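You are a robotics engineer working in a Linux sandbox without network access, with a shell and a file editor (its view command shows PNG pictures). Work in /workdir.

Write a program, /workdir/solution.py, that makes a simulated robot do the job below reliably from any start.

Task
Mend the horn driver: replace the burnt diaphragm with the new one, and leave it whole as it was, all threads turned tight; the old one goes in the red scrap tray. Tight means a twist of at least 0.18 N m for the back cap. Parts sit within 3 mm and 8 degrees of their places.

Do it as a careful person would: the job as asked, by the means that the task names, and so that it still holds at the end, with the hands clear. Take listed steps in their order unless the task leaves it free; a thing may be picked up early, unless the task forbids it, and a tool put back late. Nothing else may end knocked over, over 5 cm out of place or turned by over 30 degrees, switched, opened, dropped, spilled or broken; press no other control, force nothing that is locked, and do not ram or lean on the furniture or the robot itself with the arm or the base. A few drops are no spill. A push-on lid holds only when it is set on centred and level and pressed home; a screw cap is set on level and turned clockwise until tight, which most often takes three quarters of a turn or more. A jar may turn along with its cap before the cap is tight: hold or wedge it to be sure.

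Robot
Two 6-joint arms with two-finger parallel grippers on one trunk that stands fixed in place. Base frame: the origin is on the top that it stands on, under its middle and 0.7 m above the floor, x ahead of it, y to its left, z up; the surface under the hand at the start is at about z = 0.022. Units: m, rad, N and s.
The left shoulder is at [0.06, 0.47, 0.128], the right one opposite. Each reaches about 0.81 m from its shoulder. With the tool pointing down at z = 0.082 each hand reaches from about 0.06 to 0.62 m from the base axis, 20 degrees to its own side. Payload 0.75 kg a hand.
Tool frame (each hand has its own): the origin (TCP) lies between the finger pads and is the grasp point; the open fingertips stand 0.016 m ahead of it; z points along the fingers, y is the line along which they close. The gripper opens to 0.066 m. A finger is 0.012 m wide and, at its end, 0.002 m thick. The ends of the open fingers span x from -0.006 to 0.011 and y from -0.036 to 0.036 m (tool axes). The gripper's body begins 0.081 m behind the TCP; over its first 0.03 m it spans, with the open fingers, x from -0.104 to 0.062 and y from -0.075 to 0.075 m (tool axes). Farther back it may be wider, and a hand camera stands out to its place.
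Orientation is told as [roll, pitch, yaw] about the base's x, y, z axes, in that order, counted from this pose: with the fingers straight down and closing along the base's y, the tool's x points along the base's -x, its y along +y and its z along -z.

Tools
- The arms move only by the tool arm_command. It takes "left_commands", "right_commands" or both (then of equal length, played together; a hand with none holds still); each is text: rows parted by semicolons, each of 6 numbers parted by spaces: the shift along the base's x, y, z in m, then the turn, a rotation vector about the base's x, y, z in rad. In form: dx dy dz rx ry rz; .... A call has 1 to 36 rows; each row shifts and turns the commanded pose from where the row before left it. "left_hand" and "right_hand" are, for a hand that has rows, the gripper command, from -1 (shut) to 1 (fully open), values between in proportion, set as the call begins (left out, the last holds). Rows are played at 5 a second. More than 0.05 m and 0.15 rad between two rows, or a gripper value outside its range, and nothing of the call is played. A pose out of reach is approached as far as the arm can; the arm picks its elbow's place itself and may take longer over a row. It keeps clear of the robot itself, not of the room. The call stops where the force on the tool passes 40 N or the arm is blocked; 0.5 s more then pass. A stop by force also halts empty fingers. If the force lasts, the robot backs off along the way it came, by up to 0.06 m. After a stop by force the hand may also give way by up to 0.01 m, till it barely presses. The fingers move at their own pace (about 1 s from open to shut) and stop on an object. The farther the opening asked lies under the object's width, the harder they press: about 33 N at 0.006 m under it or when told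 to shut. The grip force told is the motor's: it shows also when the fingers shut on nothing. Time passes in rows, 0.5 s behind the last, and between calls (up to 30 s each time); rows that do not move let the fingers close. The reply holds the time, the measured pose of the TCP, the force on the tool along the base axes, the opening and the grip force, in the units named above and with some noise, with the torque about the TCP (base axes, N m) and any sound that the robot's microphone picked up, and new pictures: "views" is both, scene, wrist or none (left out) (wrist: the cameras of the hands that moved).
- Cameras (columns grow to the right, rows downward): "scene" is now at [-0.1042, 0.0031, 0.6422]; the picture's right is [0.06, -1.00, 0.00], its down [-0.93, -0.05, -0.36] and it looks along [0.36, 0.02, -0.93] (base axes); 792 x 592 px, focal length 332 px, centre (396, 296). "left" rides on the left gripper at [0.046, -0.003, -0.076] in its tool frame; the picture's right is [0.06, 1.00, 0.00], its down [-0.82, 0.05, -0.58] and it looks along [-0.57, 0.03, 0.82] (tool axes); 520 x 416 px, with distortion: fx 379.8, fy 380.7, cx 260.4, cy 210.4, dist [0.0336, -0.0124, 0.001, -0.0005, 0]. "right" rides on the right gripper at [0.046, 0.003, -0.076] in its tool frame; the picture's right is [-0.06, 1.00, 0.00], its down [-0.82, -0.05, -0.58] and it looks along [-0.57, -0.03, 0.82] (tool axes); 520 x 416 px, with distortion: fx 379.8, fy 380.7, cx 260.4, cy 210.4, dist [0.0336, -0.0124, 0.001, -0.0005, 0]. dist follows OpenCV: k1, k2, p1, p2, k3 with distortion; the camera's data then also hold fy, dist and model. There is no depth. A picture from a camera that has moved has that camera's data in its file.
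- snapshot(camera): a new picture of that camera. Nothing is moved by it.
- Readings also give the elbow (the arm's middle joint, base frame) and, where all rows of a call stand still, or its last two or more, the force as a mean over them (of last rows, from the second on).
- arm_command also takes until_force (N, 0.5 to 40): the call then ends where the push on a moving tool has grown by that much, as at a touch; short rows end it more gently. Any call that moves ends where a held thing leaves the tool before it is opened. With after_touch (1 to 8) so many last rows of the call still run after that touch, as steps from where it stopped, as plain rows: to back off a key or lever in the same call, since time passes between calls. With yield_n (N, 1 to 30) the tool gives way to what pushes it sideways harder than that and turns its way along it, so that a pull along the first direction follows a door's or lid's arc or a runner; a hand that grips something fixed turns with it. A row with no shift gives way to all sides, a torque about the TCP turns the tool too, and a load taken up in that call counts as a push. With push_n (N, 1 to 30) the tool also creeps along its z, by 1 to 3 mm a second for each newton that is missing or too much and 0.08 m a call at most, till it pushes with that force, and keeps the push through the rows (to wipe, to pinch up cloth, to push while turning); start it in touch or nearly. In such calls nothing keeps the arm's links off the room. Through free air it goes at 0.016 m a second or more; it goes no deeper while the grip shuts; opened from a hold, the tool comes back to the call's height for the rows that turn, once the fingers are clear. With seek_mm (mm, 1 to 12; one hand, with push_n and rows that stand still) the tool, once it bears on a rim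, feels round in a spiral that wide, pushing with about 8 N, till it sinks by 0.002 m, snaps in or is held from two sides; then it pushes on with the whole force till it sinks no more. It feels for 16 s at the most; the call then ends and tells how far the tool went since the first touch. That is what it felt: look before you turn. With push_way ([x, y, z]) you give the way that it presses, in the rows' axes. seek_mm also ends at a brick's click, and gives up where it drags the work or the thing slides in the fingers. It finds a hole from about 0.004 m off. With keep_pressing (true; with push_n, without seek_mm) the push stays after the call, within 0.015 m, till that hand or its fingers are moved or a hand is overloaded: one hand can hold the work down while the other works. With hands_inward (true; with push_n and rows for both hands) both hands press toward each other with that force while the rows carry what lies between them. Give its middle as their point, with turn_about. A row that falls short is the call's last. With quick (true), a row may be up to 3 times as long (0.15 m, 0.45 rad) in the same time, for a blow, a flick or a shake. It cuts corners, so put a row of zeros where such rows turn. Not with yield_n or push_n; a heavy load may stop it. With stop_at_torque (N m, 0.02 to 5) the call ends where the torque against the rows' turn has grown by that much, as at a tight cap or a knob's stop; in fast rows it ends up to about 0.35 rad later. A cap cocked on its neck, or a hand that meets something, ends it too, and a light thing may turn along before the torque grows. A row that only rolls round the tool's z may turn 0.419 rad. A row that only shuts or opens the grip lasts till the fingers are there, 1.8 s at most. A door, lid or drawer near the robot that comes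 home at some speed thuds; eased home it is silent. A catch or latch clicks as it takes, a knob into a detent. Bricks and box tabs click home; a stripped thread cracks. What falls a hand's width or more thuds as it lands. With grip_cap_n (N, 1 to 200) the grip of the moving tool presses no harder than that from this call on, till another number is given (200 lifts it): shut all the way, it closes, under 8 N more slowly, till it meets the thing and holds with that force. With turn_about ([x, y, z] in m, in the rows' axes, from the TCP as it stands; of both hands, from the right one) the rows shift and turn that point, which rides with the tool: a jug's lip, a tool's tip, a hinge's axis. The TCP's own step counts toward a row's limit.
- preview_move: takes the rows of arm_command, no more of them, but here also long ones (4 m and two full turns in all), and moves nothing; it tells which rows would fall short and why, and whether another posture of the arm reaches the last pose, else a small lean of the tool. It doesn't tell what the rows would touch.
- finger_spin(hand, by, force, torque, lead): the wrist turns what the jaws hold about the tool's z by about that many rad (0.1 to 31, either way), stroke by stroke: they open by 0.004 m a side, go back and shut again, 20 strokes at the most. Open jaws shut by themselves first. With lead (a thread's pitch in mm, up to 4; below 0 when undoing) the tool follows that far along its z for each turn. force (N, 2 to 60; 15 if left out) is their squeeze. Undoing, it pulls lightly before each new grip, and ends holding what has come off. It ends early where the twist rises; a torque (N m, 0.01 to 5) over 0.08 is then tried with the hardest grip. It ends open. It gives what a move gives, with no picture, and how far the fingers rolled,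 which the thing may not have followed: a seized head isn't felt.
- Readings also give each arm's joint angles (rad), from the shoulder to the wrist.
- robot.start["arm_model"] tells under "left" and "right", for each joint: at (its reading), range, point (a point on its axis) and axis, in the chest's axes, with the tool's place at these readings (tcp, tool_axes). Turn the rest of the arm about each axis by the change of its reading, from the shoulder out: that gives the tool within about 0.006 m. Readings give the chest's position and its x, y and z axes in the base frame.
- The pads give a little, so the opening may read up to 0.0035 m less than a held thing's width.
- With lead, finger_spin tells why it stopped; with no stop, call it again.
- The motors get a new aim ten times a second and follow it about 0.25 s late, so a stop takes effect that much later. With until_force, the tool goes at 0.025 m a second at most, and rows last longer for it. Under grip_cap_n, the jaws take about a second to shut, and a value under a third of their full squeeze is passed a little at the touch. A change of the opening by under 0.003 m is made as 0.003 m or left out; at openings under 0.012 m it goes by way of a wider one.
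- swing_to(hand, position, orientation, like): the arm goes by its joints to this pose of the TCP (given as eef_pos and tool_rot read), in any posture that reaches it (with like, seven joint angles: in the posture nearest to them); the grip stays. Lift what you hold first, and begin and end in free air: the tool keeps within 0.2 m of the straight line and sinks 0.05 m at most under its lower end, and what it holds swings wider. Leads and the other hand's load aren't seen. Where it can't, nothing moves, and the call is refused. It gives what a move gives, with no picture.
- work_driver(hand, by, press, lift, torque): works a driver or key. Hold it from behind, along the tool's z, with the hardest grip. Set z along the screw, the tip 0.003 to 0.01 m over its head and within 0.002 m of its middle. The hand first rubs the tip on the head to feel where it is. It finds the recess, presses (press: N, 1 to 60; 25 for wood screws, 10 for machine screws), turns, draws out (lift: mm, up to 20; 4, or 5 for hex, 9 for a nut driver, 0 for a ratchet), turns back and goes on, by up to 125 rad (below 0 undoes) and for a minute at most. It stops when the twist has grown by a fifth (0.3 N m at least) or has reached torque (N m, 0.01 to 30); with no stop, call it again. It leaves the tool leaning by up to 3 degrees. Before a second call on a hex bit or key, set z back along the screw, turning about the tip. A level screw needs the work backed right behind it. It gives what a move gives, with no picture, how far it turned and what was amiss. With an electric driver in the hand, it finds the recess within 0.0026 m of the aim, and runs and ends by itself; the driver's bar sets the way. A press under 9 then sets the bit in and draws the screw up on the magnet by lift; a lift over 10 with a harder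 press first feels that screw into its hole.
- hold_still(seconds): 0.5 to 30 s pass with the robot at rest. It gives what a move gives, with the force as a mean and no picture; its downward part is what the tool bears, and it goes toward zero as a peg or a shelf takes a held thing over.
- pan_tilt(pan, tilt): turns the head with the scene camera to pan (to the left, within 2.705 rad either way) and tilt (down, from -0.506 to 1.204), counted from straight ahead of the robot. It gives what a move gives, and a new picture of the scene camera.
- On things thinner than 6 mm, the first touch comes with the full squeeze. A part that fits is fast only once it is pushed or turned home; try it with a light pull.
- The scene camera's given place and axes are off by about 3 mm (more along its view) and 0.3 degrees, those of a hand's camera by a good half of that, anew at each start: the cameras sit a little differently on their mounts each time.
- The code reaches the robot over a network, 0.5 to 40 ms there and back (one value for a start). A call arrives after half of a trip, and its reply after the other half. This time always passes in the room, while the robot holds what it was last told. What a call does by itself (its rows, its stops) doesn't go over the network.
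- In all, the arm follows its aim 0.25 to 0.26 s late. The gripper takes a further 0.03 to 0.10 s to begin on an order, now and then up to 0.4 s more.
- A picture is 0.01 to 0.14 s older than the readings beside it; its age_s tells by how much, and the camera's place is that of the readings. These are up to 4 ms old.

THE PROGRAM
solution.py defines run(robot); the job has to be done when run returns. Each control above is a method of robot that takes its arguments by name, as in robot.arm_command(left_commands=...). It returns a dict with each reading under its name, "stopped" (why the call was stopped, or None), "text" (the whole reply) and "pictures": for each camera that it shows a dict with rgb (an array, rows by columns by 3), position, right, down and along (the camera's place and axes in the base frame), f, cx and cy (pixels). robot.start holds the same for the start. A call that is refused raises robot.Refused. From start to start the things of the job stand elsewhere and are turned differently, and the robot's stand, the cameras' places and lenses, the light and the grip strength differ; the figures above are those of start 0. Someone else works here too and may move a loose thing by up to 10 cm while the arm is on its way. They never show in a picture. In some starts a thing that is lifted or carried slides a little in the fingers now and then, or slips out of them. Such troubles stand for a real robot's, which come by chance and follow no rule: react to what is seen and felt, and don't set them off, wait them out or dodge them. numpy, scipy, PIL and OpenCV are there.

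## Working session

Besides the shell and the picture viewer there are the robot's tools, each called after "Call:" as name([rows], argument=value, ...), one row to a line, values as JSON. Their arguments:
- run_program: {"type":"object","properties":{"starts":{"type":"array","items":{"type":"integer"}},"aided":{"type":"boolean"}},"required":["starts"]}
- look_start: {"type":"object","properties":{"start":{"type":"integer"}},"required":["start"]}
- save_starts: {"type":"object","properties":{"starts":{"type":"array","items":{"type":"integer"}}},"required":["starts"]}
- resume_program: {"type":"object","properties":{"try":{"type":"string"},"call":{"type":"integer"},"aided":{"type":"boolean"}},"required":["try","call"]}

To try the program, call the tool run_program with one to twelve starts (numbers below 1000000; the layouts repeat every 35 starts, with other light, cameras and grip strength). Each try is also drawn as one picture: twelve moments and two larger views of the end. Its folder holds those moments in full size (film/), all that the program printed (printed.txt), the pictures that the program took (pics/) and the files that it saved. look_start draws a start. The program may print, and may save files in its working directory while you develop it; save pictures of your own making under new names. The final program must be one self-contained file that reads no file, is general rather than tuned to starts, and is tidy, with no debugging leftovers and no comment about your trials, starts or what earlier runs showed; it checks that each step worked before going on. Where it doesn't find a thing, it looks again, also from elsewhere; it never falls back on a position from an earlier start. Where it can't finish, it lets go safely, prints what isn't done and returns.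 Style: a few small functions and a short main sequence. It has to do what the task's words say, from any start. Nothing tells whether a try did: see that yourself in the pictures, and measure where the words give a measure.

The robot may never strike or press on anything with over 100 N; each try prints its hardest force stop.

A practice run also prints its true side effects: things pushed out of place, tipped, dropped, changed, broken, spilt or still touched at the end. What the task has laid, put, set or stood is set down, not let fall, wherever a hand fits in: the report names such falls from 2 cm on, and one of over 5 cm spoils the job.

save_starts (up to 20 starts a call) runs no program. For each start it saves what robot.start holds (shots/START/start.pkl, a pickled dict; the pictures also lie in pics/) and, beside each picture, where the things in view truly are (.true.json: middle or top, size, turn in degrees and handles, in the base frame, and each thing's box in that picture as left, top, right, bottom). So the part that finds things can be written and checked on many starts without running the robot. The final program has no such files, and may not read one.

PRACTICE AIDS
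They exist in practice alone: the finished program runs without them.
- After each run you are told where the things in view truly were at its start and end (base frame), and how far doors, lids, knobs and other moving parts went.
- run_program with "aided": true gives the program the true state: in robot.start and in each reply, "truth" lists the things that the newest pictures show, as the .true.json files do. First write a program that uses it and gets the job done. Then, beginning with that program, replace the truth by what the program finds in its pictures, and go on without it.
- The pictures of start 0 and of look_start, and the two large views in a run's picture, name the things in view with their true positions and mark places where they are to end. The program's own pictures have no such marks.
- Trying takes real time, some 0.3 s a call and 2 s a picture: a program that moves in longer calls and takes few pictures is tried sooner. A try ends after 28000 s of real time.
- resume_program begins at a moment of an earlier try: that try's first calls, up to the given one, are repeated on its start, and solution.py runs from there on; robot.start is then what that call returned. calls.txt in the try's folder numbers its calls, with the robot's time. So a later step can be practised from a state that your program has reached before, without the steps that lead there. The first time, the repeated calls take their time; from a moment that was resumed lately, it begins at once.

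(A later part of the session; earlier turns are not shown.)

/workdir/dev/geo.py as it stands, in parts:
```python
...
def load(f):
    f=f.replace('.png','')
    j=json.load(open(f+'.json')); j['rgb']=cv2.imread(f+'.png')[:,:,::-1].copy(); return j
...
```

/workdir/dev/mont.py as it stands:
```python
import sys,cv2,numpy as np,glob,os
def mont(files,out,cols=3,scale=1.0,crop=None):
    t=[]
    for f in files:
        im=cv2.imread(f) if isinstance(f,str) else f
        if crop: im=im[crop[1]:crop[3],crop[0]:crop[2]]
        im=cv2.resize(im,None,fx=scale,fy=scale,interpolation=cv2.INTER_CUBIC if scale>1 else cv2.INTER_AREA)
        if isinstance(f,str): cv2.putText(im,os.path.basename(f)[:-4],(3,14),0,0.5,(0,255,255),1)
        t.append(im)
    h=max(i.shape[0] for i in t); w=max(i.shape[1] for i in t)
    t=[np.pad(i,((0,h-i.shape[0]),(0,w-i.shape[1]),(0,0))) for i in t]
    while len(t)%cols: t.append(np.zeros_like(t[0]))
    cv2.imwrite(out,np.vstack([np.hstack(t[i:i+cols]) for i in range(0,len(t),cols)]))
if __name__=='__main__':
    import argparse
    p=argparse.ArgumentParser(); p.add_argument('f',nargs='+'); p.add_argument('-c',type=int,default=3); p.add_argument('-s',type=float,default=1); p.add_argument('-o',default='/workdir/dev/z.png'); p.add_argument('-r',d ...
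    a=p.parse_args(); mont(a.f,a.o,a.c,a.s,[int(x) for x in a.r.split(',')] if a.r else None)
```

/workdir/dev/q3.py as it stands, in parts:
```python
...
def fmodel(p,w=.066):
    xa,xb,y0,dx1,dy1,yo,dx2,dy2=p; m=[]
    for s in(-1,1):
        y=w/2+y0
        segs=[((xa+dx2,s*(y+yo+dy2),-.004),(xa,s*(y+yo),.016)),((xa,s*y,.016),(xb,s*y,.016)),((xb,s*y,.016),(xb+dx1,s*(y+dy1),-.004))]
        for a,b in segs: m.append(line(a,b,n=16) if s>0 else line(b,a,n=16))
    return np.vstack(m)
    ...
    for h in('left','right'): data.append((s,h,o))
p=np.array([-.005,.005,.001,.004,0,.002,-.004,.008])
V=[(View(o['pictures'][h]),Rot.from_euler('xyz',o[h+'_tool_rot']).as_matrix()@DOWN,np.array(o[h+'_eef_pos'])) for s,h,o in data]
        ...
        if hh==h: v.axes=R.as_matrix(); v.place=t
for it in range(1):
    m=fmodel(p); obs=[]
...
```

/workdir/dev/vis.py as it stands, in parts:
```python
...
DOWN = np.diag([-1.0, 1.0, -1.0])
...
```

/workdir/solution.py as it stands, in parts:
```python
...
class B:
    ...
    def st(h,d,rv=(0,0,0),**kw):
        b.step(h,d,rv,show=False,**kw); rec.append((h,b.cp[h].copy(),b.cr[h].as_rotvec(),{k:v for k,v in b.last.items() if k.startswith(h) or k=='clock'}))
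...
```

View /workdir/dev/z.png

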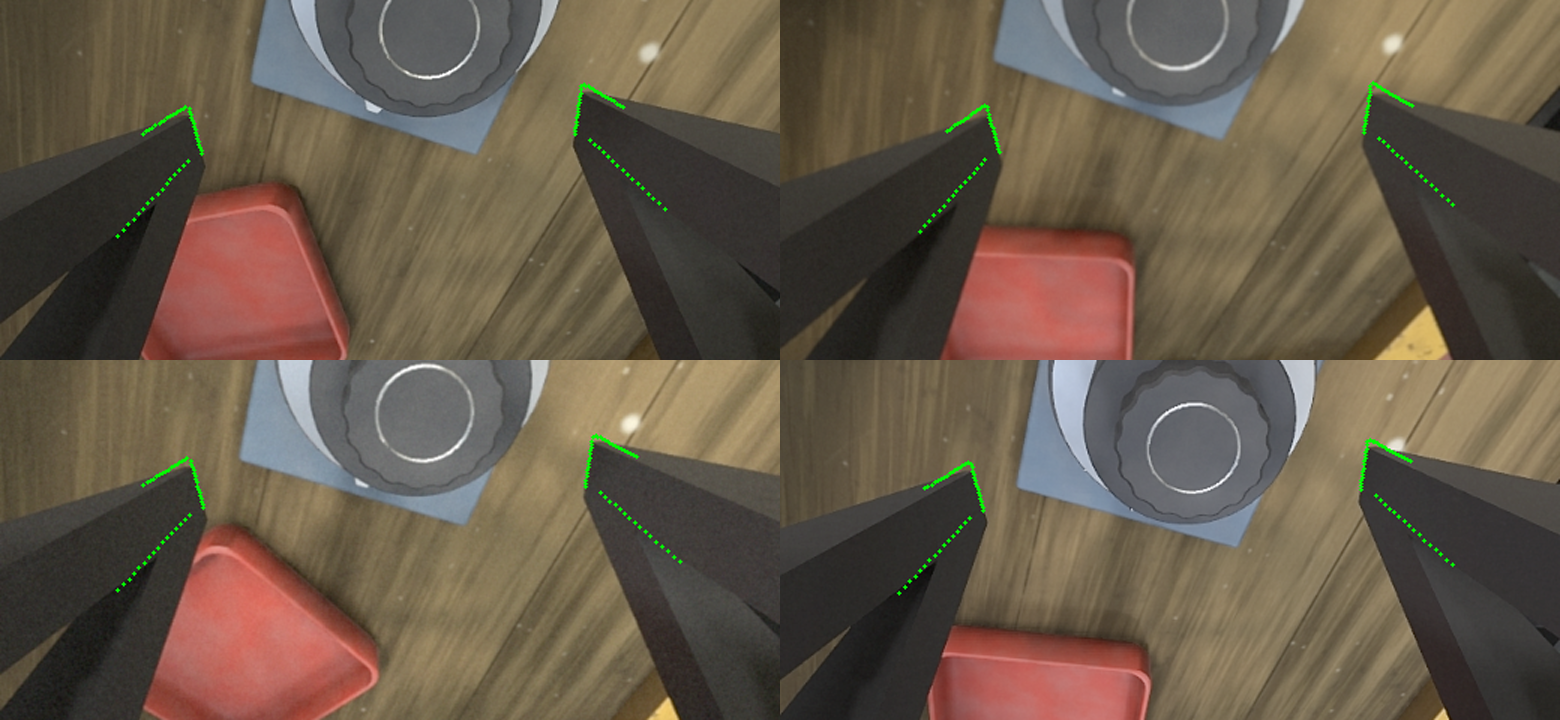

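```bash
cd /workdir; sed -i 's/p=np.array(\[-.005,.005,.001,.004,0,.002,-.004,.008\])/p=np.array([.005,-.005,.001,-.003,0,.002,.005,.008])/; s/if s>0 else line(b,a,n=16)/if s<0 else line(b,a,n=16)/; s/for it in range(1)/for it in range(4)/' dev/q3.py;  python dev/q3.py
```

```text
left [-0.4901 -0.4617  1.4596] [ 0.0465 -0.0028 -0.0756]
right [-0.469  -0.4979  1.5745] [ 0.0464  0.0028 -0.0757]
it 0 89 0.6197916666666667
[ 5.1011 -4.9624  1.0174 -3.3498  0.0275  2.8451  4.5826  6.3785] rms 0.24043490477073692 mean [ 1.9361 -0.3719  2.7488] sd [1.7927 1.345  2.7314]
it 1 88 0.6770833333333334
[ 5.0964 -4.9424  1.007  -3.4535  0.0763  2.8981  4.5755  6.5478] rms 0.24777046856078552 mean [ 1.7851 -0.2798  2.9254] sd [1.6233 1.4992 2.5267]
it 2 77 0.671875
[ 5.0862 -4.925   0.9985 -3.5545  0.1239  2.9802  4.5454  6.6811] rms 0.24811861906884503 mean [ 1.752  -0.1575  3.2068] sd [1.4758 1.2149 2.0586]
it 3 60 0.6770833333333334
[ 5.0724 -4.9077  0.9922 -3.6617  0.173   3.0767  4.5186  6.8366] rms 0.24629762845976316 mean [ 1.6062 -0.1946  3.4508] sd [1.4896 1.0831 1.7371]
m1 right 0.99 [ 1.25 -0.9   2.08] [0.56 0.82]
m1 right 0.92 [ 1.23 -0.92  2.11] [0.56 0.82]
m1 right 1.0 [ 1.25 -0.9   2.06] [0.56 0.82]
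m1 left 0.99 [-0.07  1.13  4.46] [ 1.88 -1.17]
m1 left 1.0 [-0.06  1.14  4.47] [ 1.88 -1.17]
m8 right 0.99 [-0.09  1.47  4.34] [ 1.64 -1.75]
m8 right 0.95 [-0.06  1.43  4.22] [ 1.64 -1.75]
m8 right 1.0 [-0.07  1.46  4.28] [ 1.64 -1.75]
m8 left 0.99 [ 1.84 -1.37  4.65] [0.13 1.1 ]
m8 left 0.81 [ 1.87 -1.38  4.61] [0.13 1.1 ]
m8 left 1.0 [ 1.83 -1.34  4.7 ] [0.13 1.1 ]
m3 right 0.92 [3.36 0.34 0.76] [-1.63 -0.45]
m3 right 0.82 [3.32 0.32 0.77] [-1.63 -0.45]
m3 right 0.91 [3.38 0.36 0.76] [-1.63 -0.45]
m3 left 0.98 [ 1.25 -0.76  4.33] [0.43 0.5 ]
m3 left 0.83 [ 1.15 -0.73  4.32] [0.43 0.5 ]
m3 left 1.0 [ 1.25 -0.77  4.34] [0.43 0.5 ]
m4 right 1.0 [ 2.26 -0.16  1.64] [-0.55 -0.01]
m4 right 0.88 [ 2.25 -0.17  1.63] [-0.55 -0.01]
m4 right 0.99 [ 2.28 -0.15  1.59] [-0.55 -0.01]
m4 left 1.0 [ 1.8  -0.64  4.28] [-0.01  0.7 ]
m4 left 0.83 [ 1.84 -0.63  4.33] [-0.01  0.7 ]
m4 left 1.0 [ 1.81 -0.64  4.28] [-0.01  0.7 ]
1 left 0.77 [-0.06  1.16  4.58]
3 left 0.61 [ 1.2  -0.77  4.2 ]
4 right 0.66 [1.91 0.13 2.72]
8 left 0.69 [ 1.88 -1.39  4.6 ]
```

View /workdir/dev/z.png

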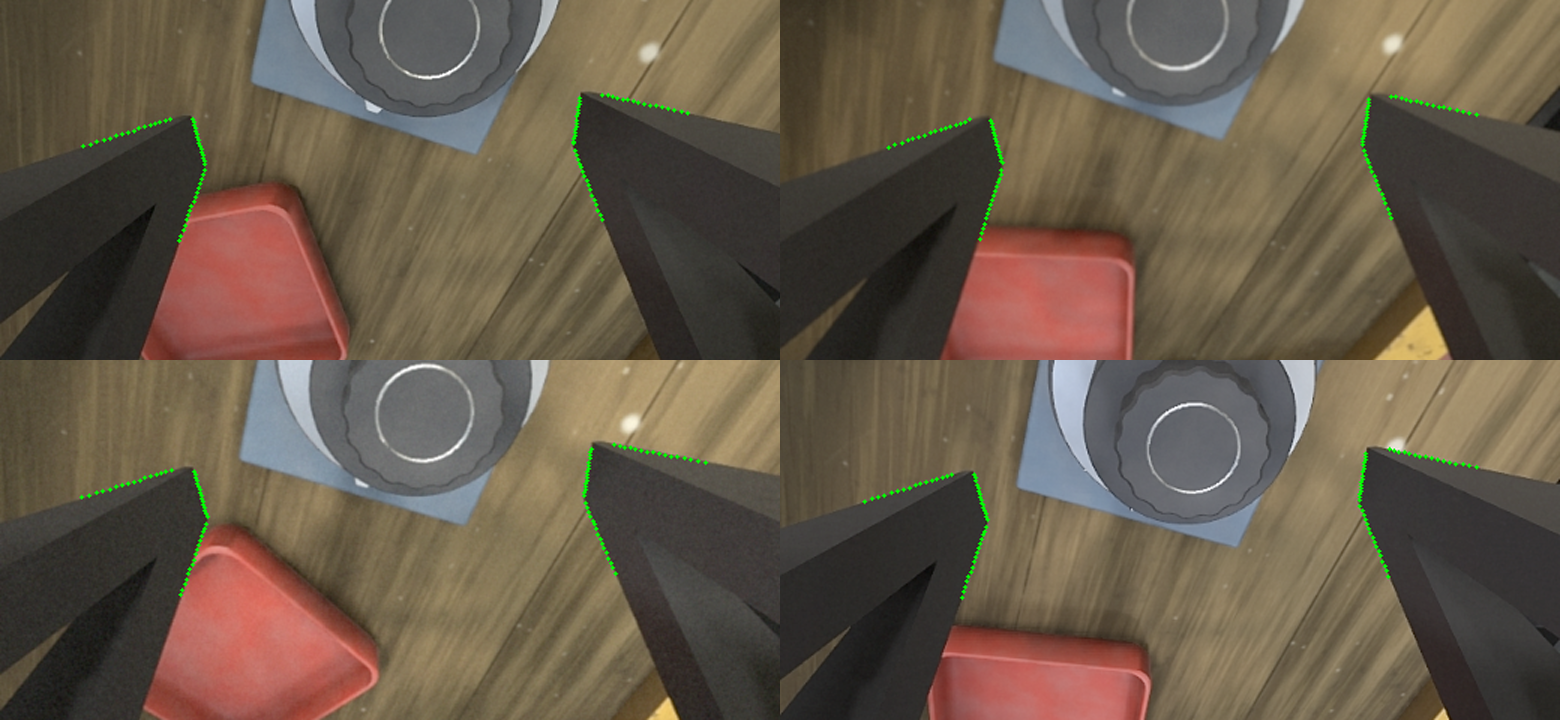

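```bash
cd /workdir; python - <<'E'
import sys; sys.path.insert(0,'dev')
from mont import *
a=cv2.imread('runs/003_start0/pics/005_left.png'); b=cv2.imread('runs/003_start0/pics/004_left.png'); c=cv2.imread('runs/008_start0/pics/030_left.png'); d=cv2.imread('runs/008_start0/pics/028_left.png')
mont([a[20:300,110:410],b[20:300,110:410],c[60:340,30:330],d[10:290,110:410]],'dev/z.png',2,2.4)
E
```

```text
(no output)
```

View /workdir/dev/z.png

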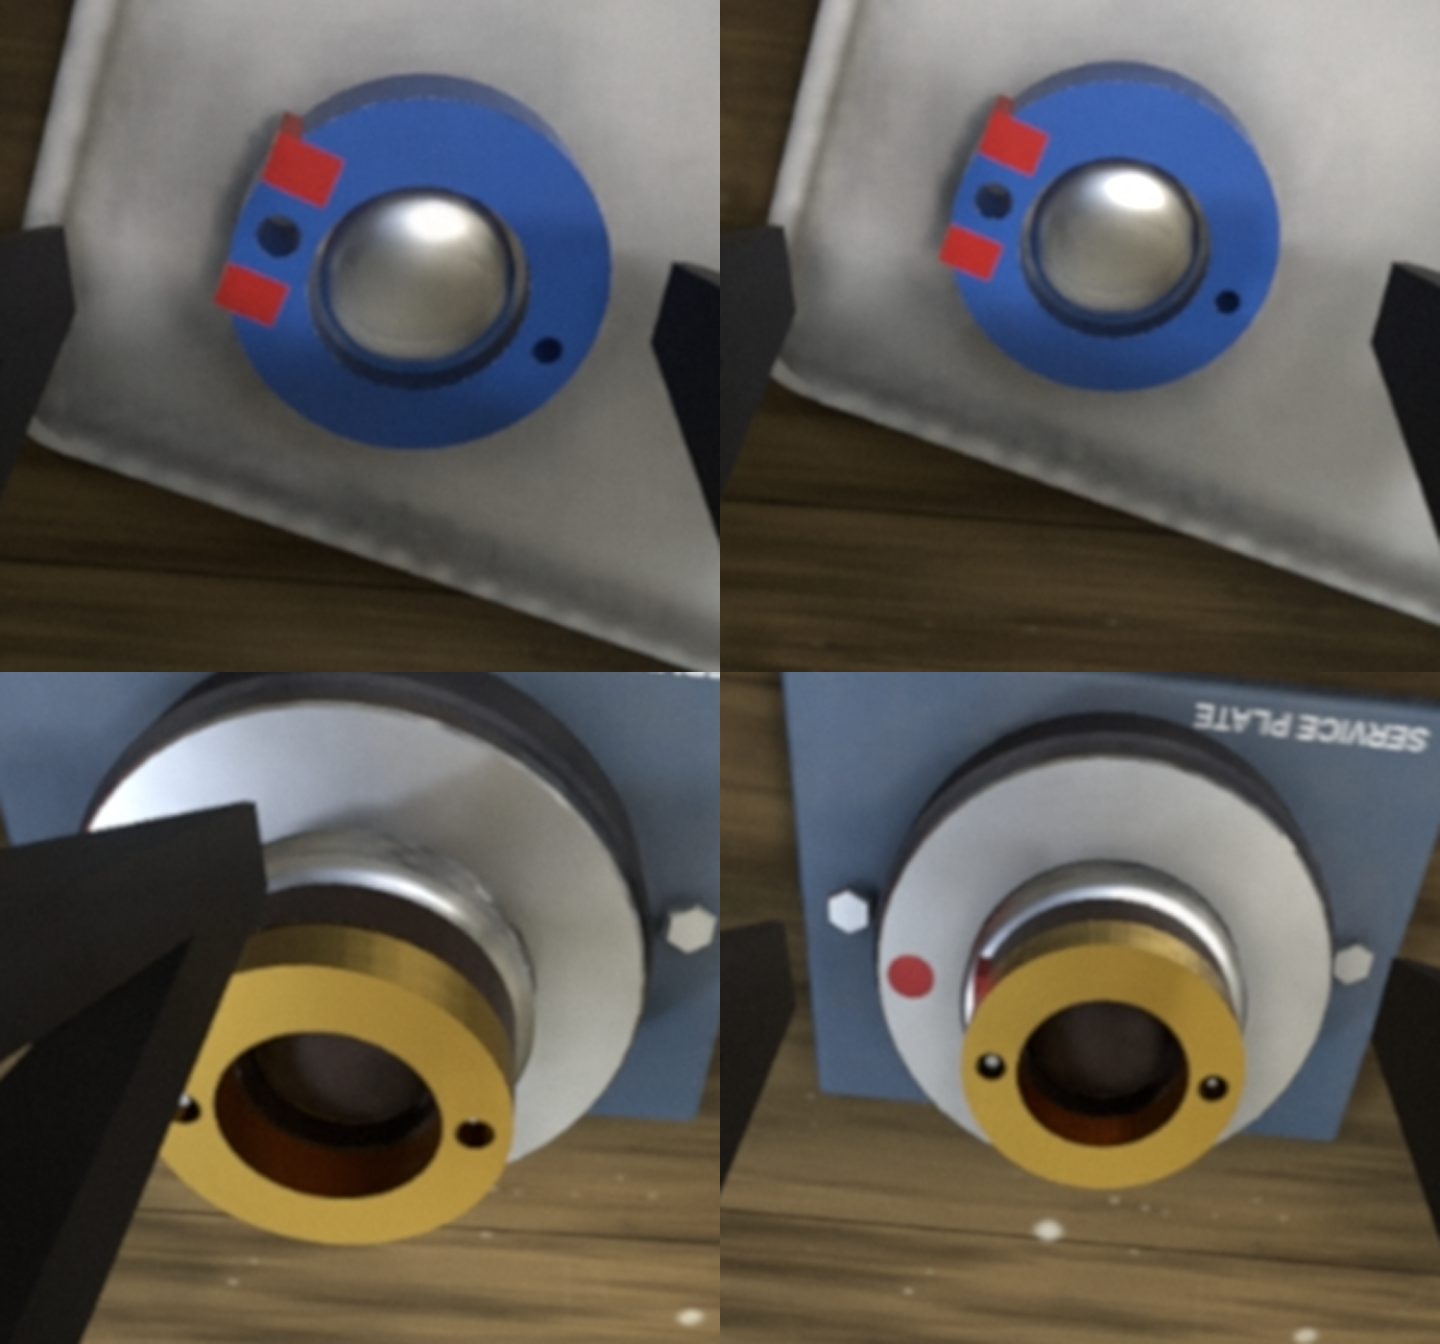

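```bash
cd /workdir; python - <<'E'
import sys; sys.path.insert(0,'dev')
from mont import *
ims=[]
for f in ['runs/006_start0/pics/086_scene.png','runs/007_start0/pics/018_scene.png','runs/008_start0/pics/026_scene.png','runs/004_start0/pics/013_scene.png']:
    a=cv2.imread(f); a=(255*(a/255)**.55).astype(np.uint8); ims.append(a[100:400,280:620])
mont(ims,'dev/z.png',2,2)
import json
for t in json.load(open('shots/0/pics/000_scene.true.json'))['things']: print({k:v for k,v in t.items() if k in('name','centre','size','yaw','top')})
E
```

```text
{'name': 'new diaphragm', 'centre': [0.179, 0.133, 0.01], 'size': [0.045, 0.045, 0.01], 'yaw': -109.0}
{'name': 'back cap', 'centre': [0.14, -0.05, 0.067], 'size': [0.06, 0.06, 0.045], 'yaw': -90.0}
{'name': 'scrap', 'top': [0.091, -0.221, 0.004], 'size': [0.104, 0.104], 'yaw': -114.0}
{'name': 'radio volume knob', 'centre': [0.341, 0.11, 0.106]}
{'name': 'radio tuning knob', 'centre': [0.341, 0.133, 0.106]}
{'name': 'radio tone knob', 'centre': [0.341, 0.156, 0.106]}
{'name': 'amplifier board', 'centre': [0.356, -0.003, 0.066], 'size': [0.066, 0.053, 0.032], 'yaw': -90.0}
{'name': 'blue amplifier lead', 'centre': [0.401, 0.009, 0.054]}
{'name': 'three-inch woofer', 'centre': [0.399, -0.056, 0.067], 'size': [0.083, 0.083, 0.034], 'yaw': -78.0}
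{'name': 'subwoofer cabinet', 'centre': [0.407, -0.373, 0.109], 'size': [0.172, 0.211, 0.173], 'yaw': -54.0}
{'name': 'small transformer', 'centre': [0.468, -0.007, 0.063], 'size': [0.042, 0.03, 0.026], 'yaw': -132.0}
{'name': 'terminal tag', 'centre': [0.364, -0.082, 0.051], 'size': [0.019, 0.014, 0.001], 'yaw': -40.0}
{'name': 'square speaker box', 'centre': [0.405, -0.047, 0.026], 'size': [0.156, 0.16, 0.048], 'yaw': -90.0}
{'name': 'short cream wire', 'centre': [0.409, -0.099, 0.051], 'size': [0.02, 0.07, 0.003], 'yaw': -90.0}
{'name': 'red crocodile clip', 'centre': [0.482, -0.046, 0.053], 'size': [0.022, 0.007, 0.006], 'yaw': 118.0}
{'name': 'portable radio', 'centre': [0.365, 0.196, 0.057], 'size': [0.277, 0.131, 0.113], 'yaw': -90.0}
```

View /workdir/dev/z.png

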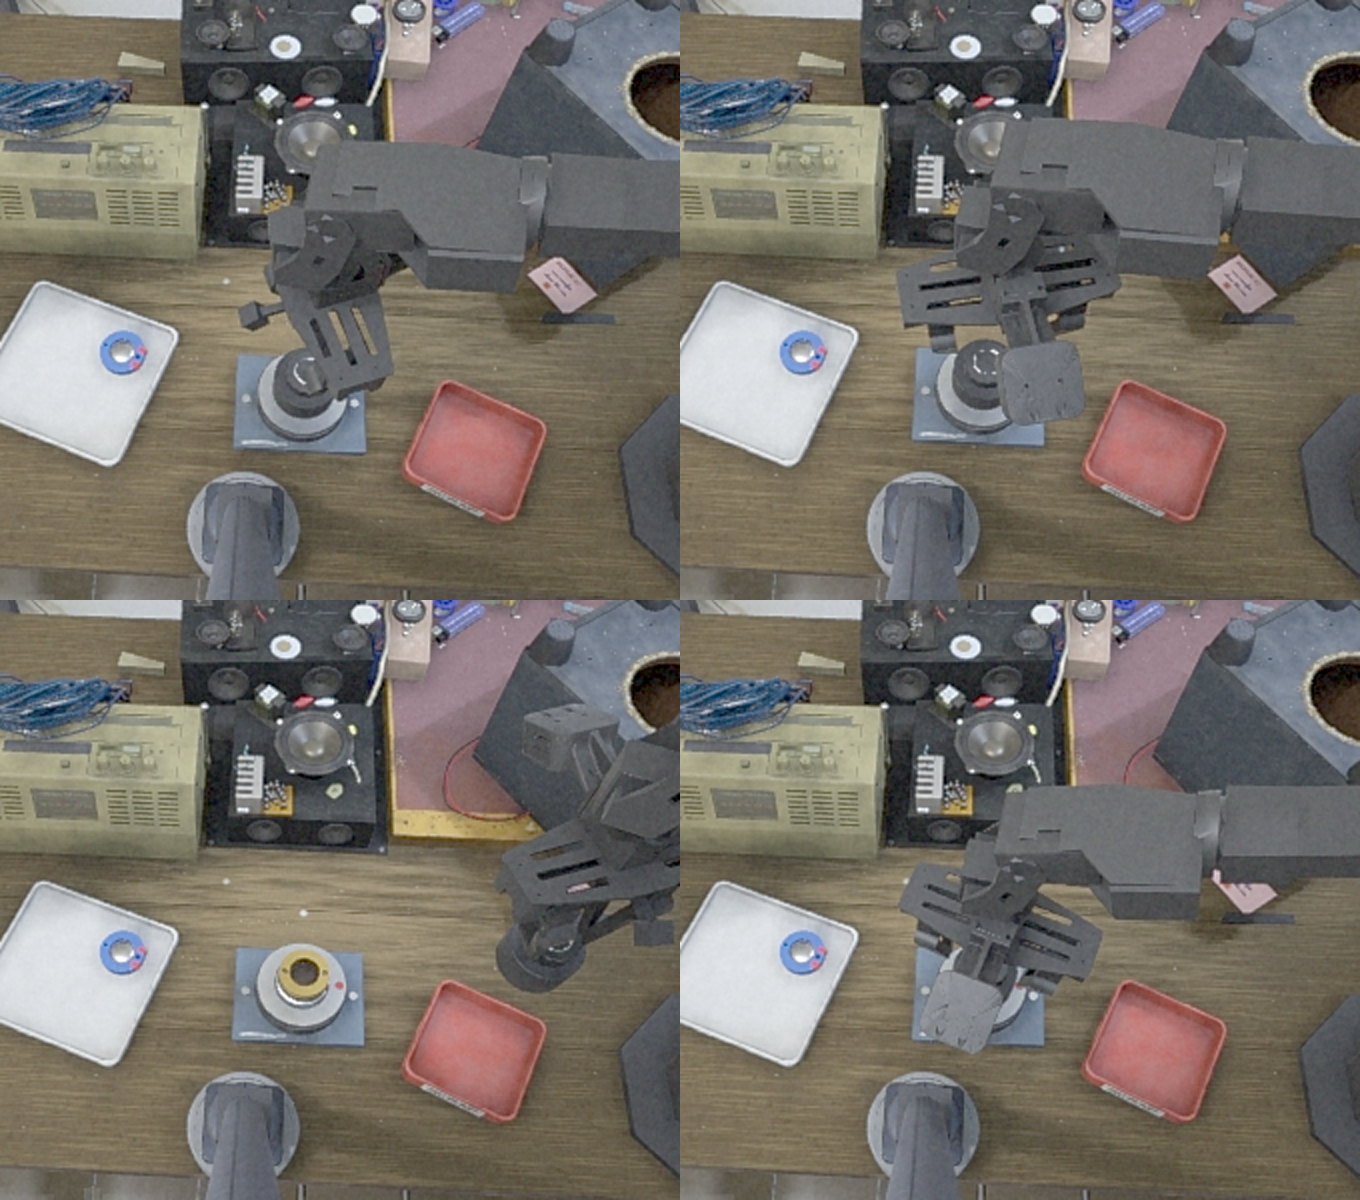

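```bash
cd /workdir; cat > dev/q4.py <<'E'
import sys,pickle; sys.path.insert(0,'dev')
from vis import *
np.set_printoptions(suppress=True,linewidth=200,precision=4)
for s in (1,8,3,4):
  log=pickle.load(open(f'runs/009_start{s}/log.pkl','rb')); st=pickle.load(open(f'shots/{s}/start.pkl','rb'))
  for h in('right','left'):
    z=lambda o:(Rot.from_euler('xyz',o[h+'_tool_rot']).as_matrix()@DOWN)[:2,2]
    P=[o for n,k,o in log if h in o.get('pictures',{})][:3]
    print(s,h,'start',z(st),st[h+'_tool_rot'][2],'|',*[f"{o[h+'_tool_rot'][2]} {z(o)} {o[h+'_eef_pos']}" for o in P])
print(st['arm_model']['right'].keys(), st['pictures']['right']['right'], st['right_joint angles'])
print([k for k in st if k not in('pictures',)])
E
python dev/q4.py
```

```text
1 right start [-0.009 -0.009] 0.002 | -1.204 [ 0.0119 -0.0254] [0.1339, -0.0546, 0.1571] 1.896 [-0.0151 -0.0146] [0.1329, -0.0527, 0.1568] 0.004 [ 0.004 -0.01 ] [0.1341, -0.0516, 0.1565]
1 left start [-0.007  0.016] -0.003 | 1.196 [0.0183 0.0218] [0.1339, -0.0456, 0.1616] -1.899 [-0.0236  0.0175] [0.133, -0.0474, 0.1614] -0.007 [0.0031 0.014 ] [0.1355, -0.0486, 0.1506]
8 right start [-0.0089 -0.011 ] 0.005 | -1.194 [ 0.014  -0.0246] [0.1361, -0.0019, 0.1597] 1.897 [-0.0217 -0.0169] [0.1337, -0.0019, 0.157] 0.003 [ 0.009 -0.016] [0.1354, -0.001, 0.1534]
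8 left start [-0.0099  0.012 ] -0.005 | 1.195 [0.0179 0.0209] [0.1329, 0.003, 0.1599] -1.895 [-0.0215  0.0146] [0.1351, 0.0013, 0.1597] -0.003 [0.002 0.009] [0.1358, 0.0001, 0.1543]
3 right start [-0.01  -0.009] 0.002 | -1.194 [ 0.0092 -0.034 ] [0.1323, -0.0545, 0.1562] 1.896 [-0.017  -0.0152] [0.1337, -0.052, 0.154] 0.002 [ 0.009 -0.012] [0.1344, -0.0511, 0.1545]
3 left start [-0.0089  0.016 ] -0.005 | 1.196 [0.0218 0.0226] [0.1357, -0.0468, 0.1618] -1.899 [-0.0242  0.0156] [0.1332, -0.0483, 0.1618] 0.002 [0.004 0.014] [0.1358, -0.0495, 0.1531]
4 right start [-0.011 -0.005] 0.002 | -1.201 [ 0.005  -0.0324] [0.1353, -0.0535, 0.1573] 1.899 [-0.0147 -0.0187] [0.1343, -0.0517, 0.1542] 0.0 [ 0.009 -0.019] [0.1348, -0.0517, 0.1546]
4 left start [-0.0069  0.014 ] -0.005 | 1.199 [0.0206 0.0199] [0.1332, -0.0463, 0.1633] -1.897 [-0.0233  0.0121] [0.1334, -0.0476, 0.1622] 0.0 [0.005 0.016] [0.1352, -0.0484, 0.1532]
dict_keys(['at', 'range', 'point', 'axis', 'slides', 'tcp', 'tool_axes']) [ 0.0594  0.9983 -0.0058] [0.475, -0.239, 0.0, 1.745, 0.0, 1.648, 0.473]
['stopped', 'text', 'clock', 'left_eef_pos', 'left_tool_rot', 'left_contact_force', 'left_moment', 'left_gripper_width', 'left_grip_force', 'left_joint angles', 'left_elbow', 'right_eef_pos', 'right_tool_rot', 'right_contact_force', 'right_moment', 'right_gripper_width', 'right_grip_force', 'right_joint angles', 'right_elbow', 'chest position', 'chest axes', 'head pan, tilt', 'arm_model']
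```

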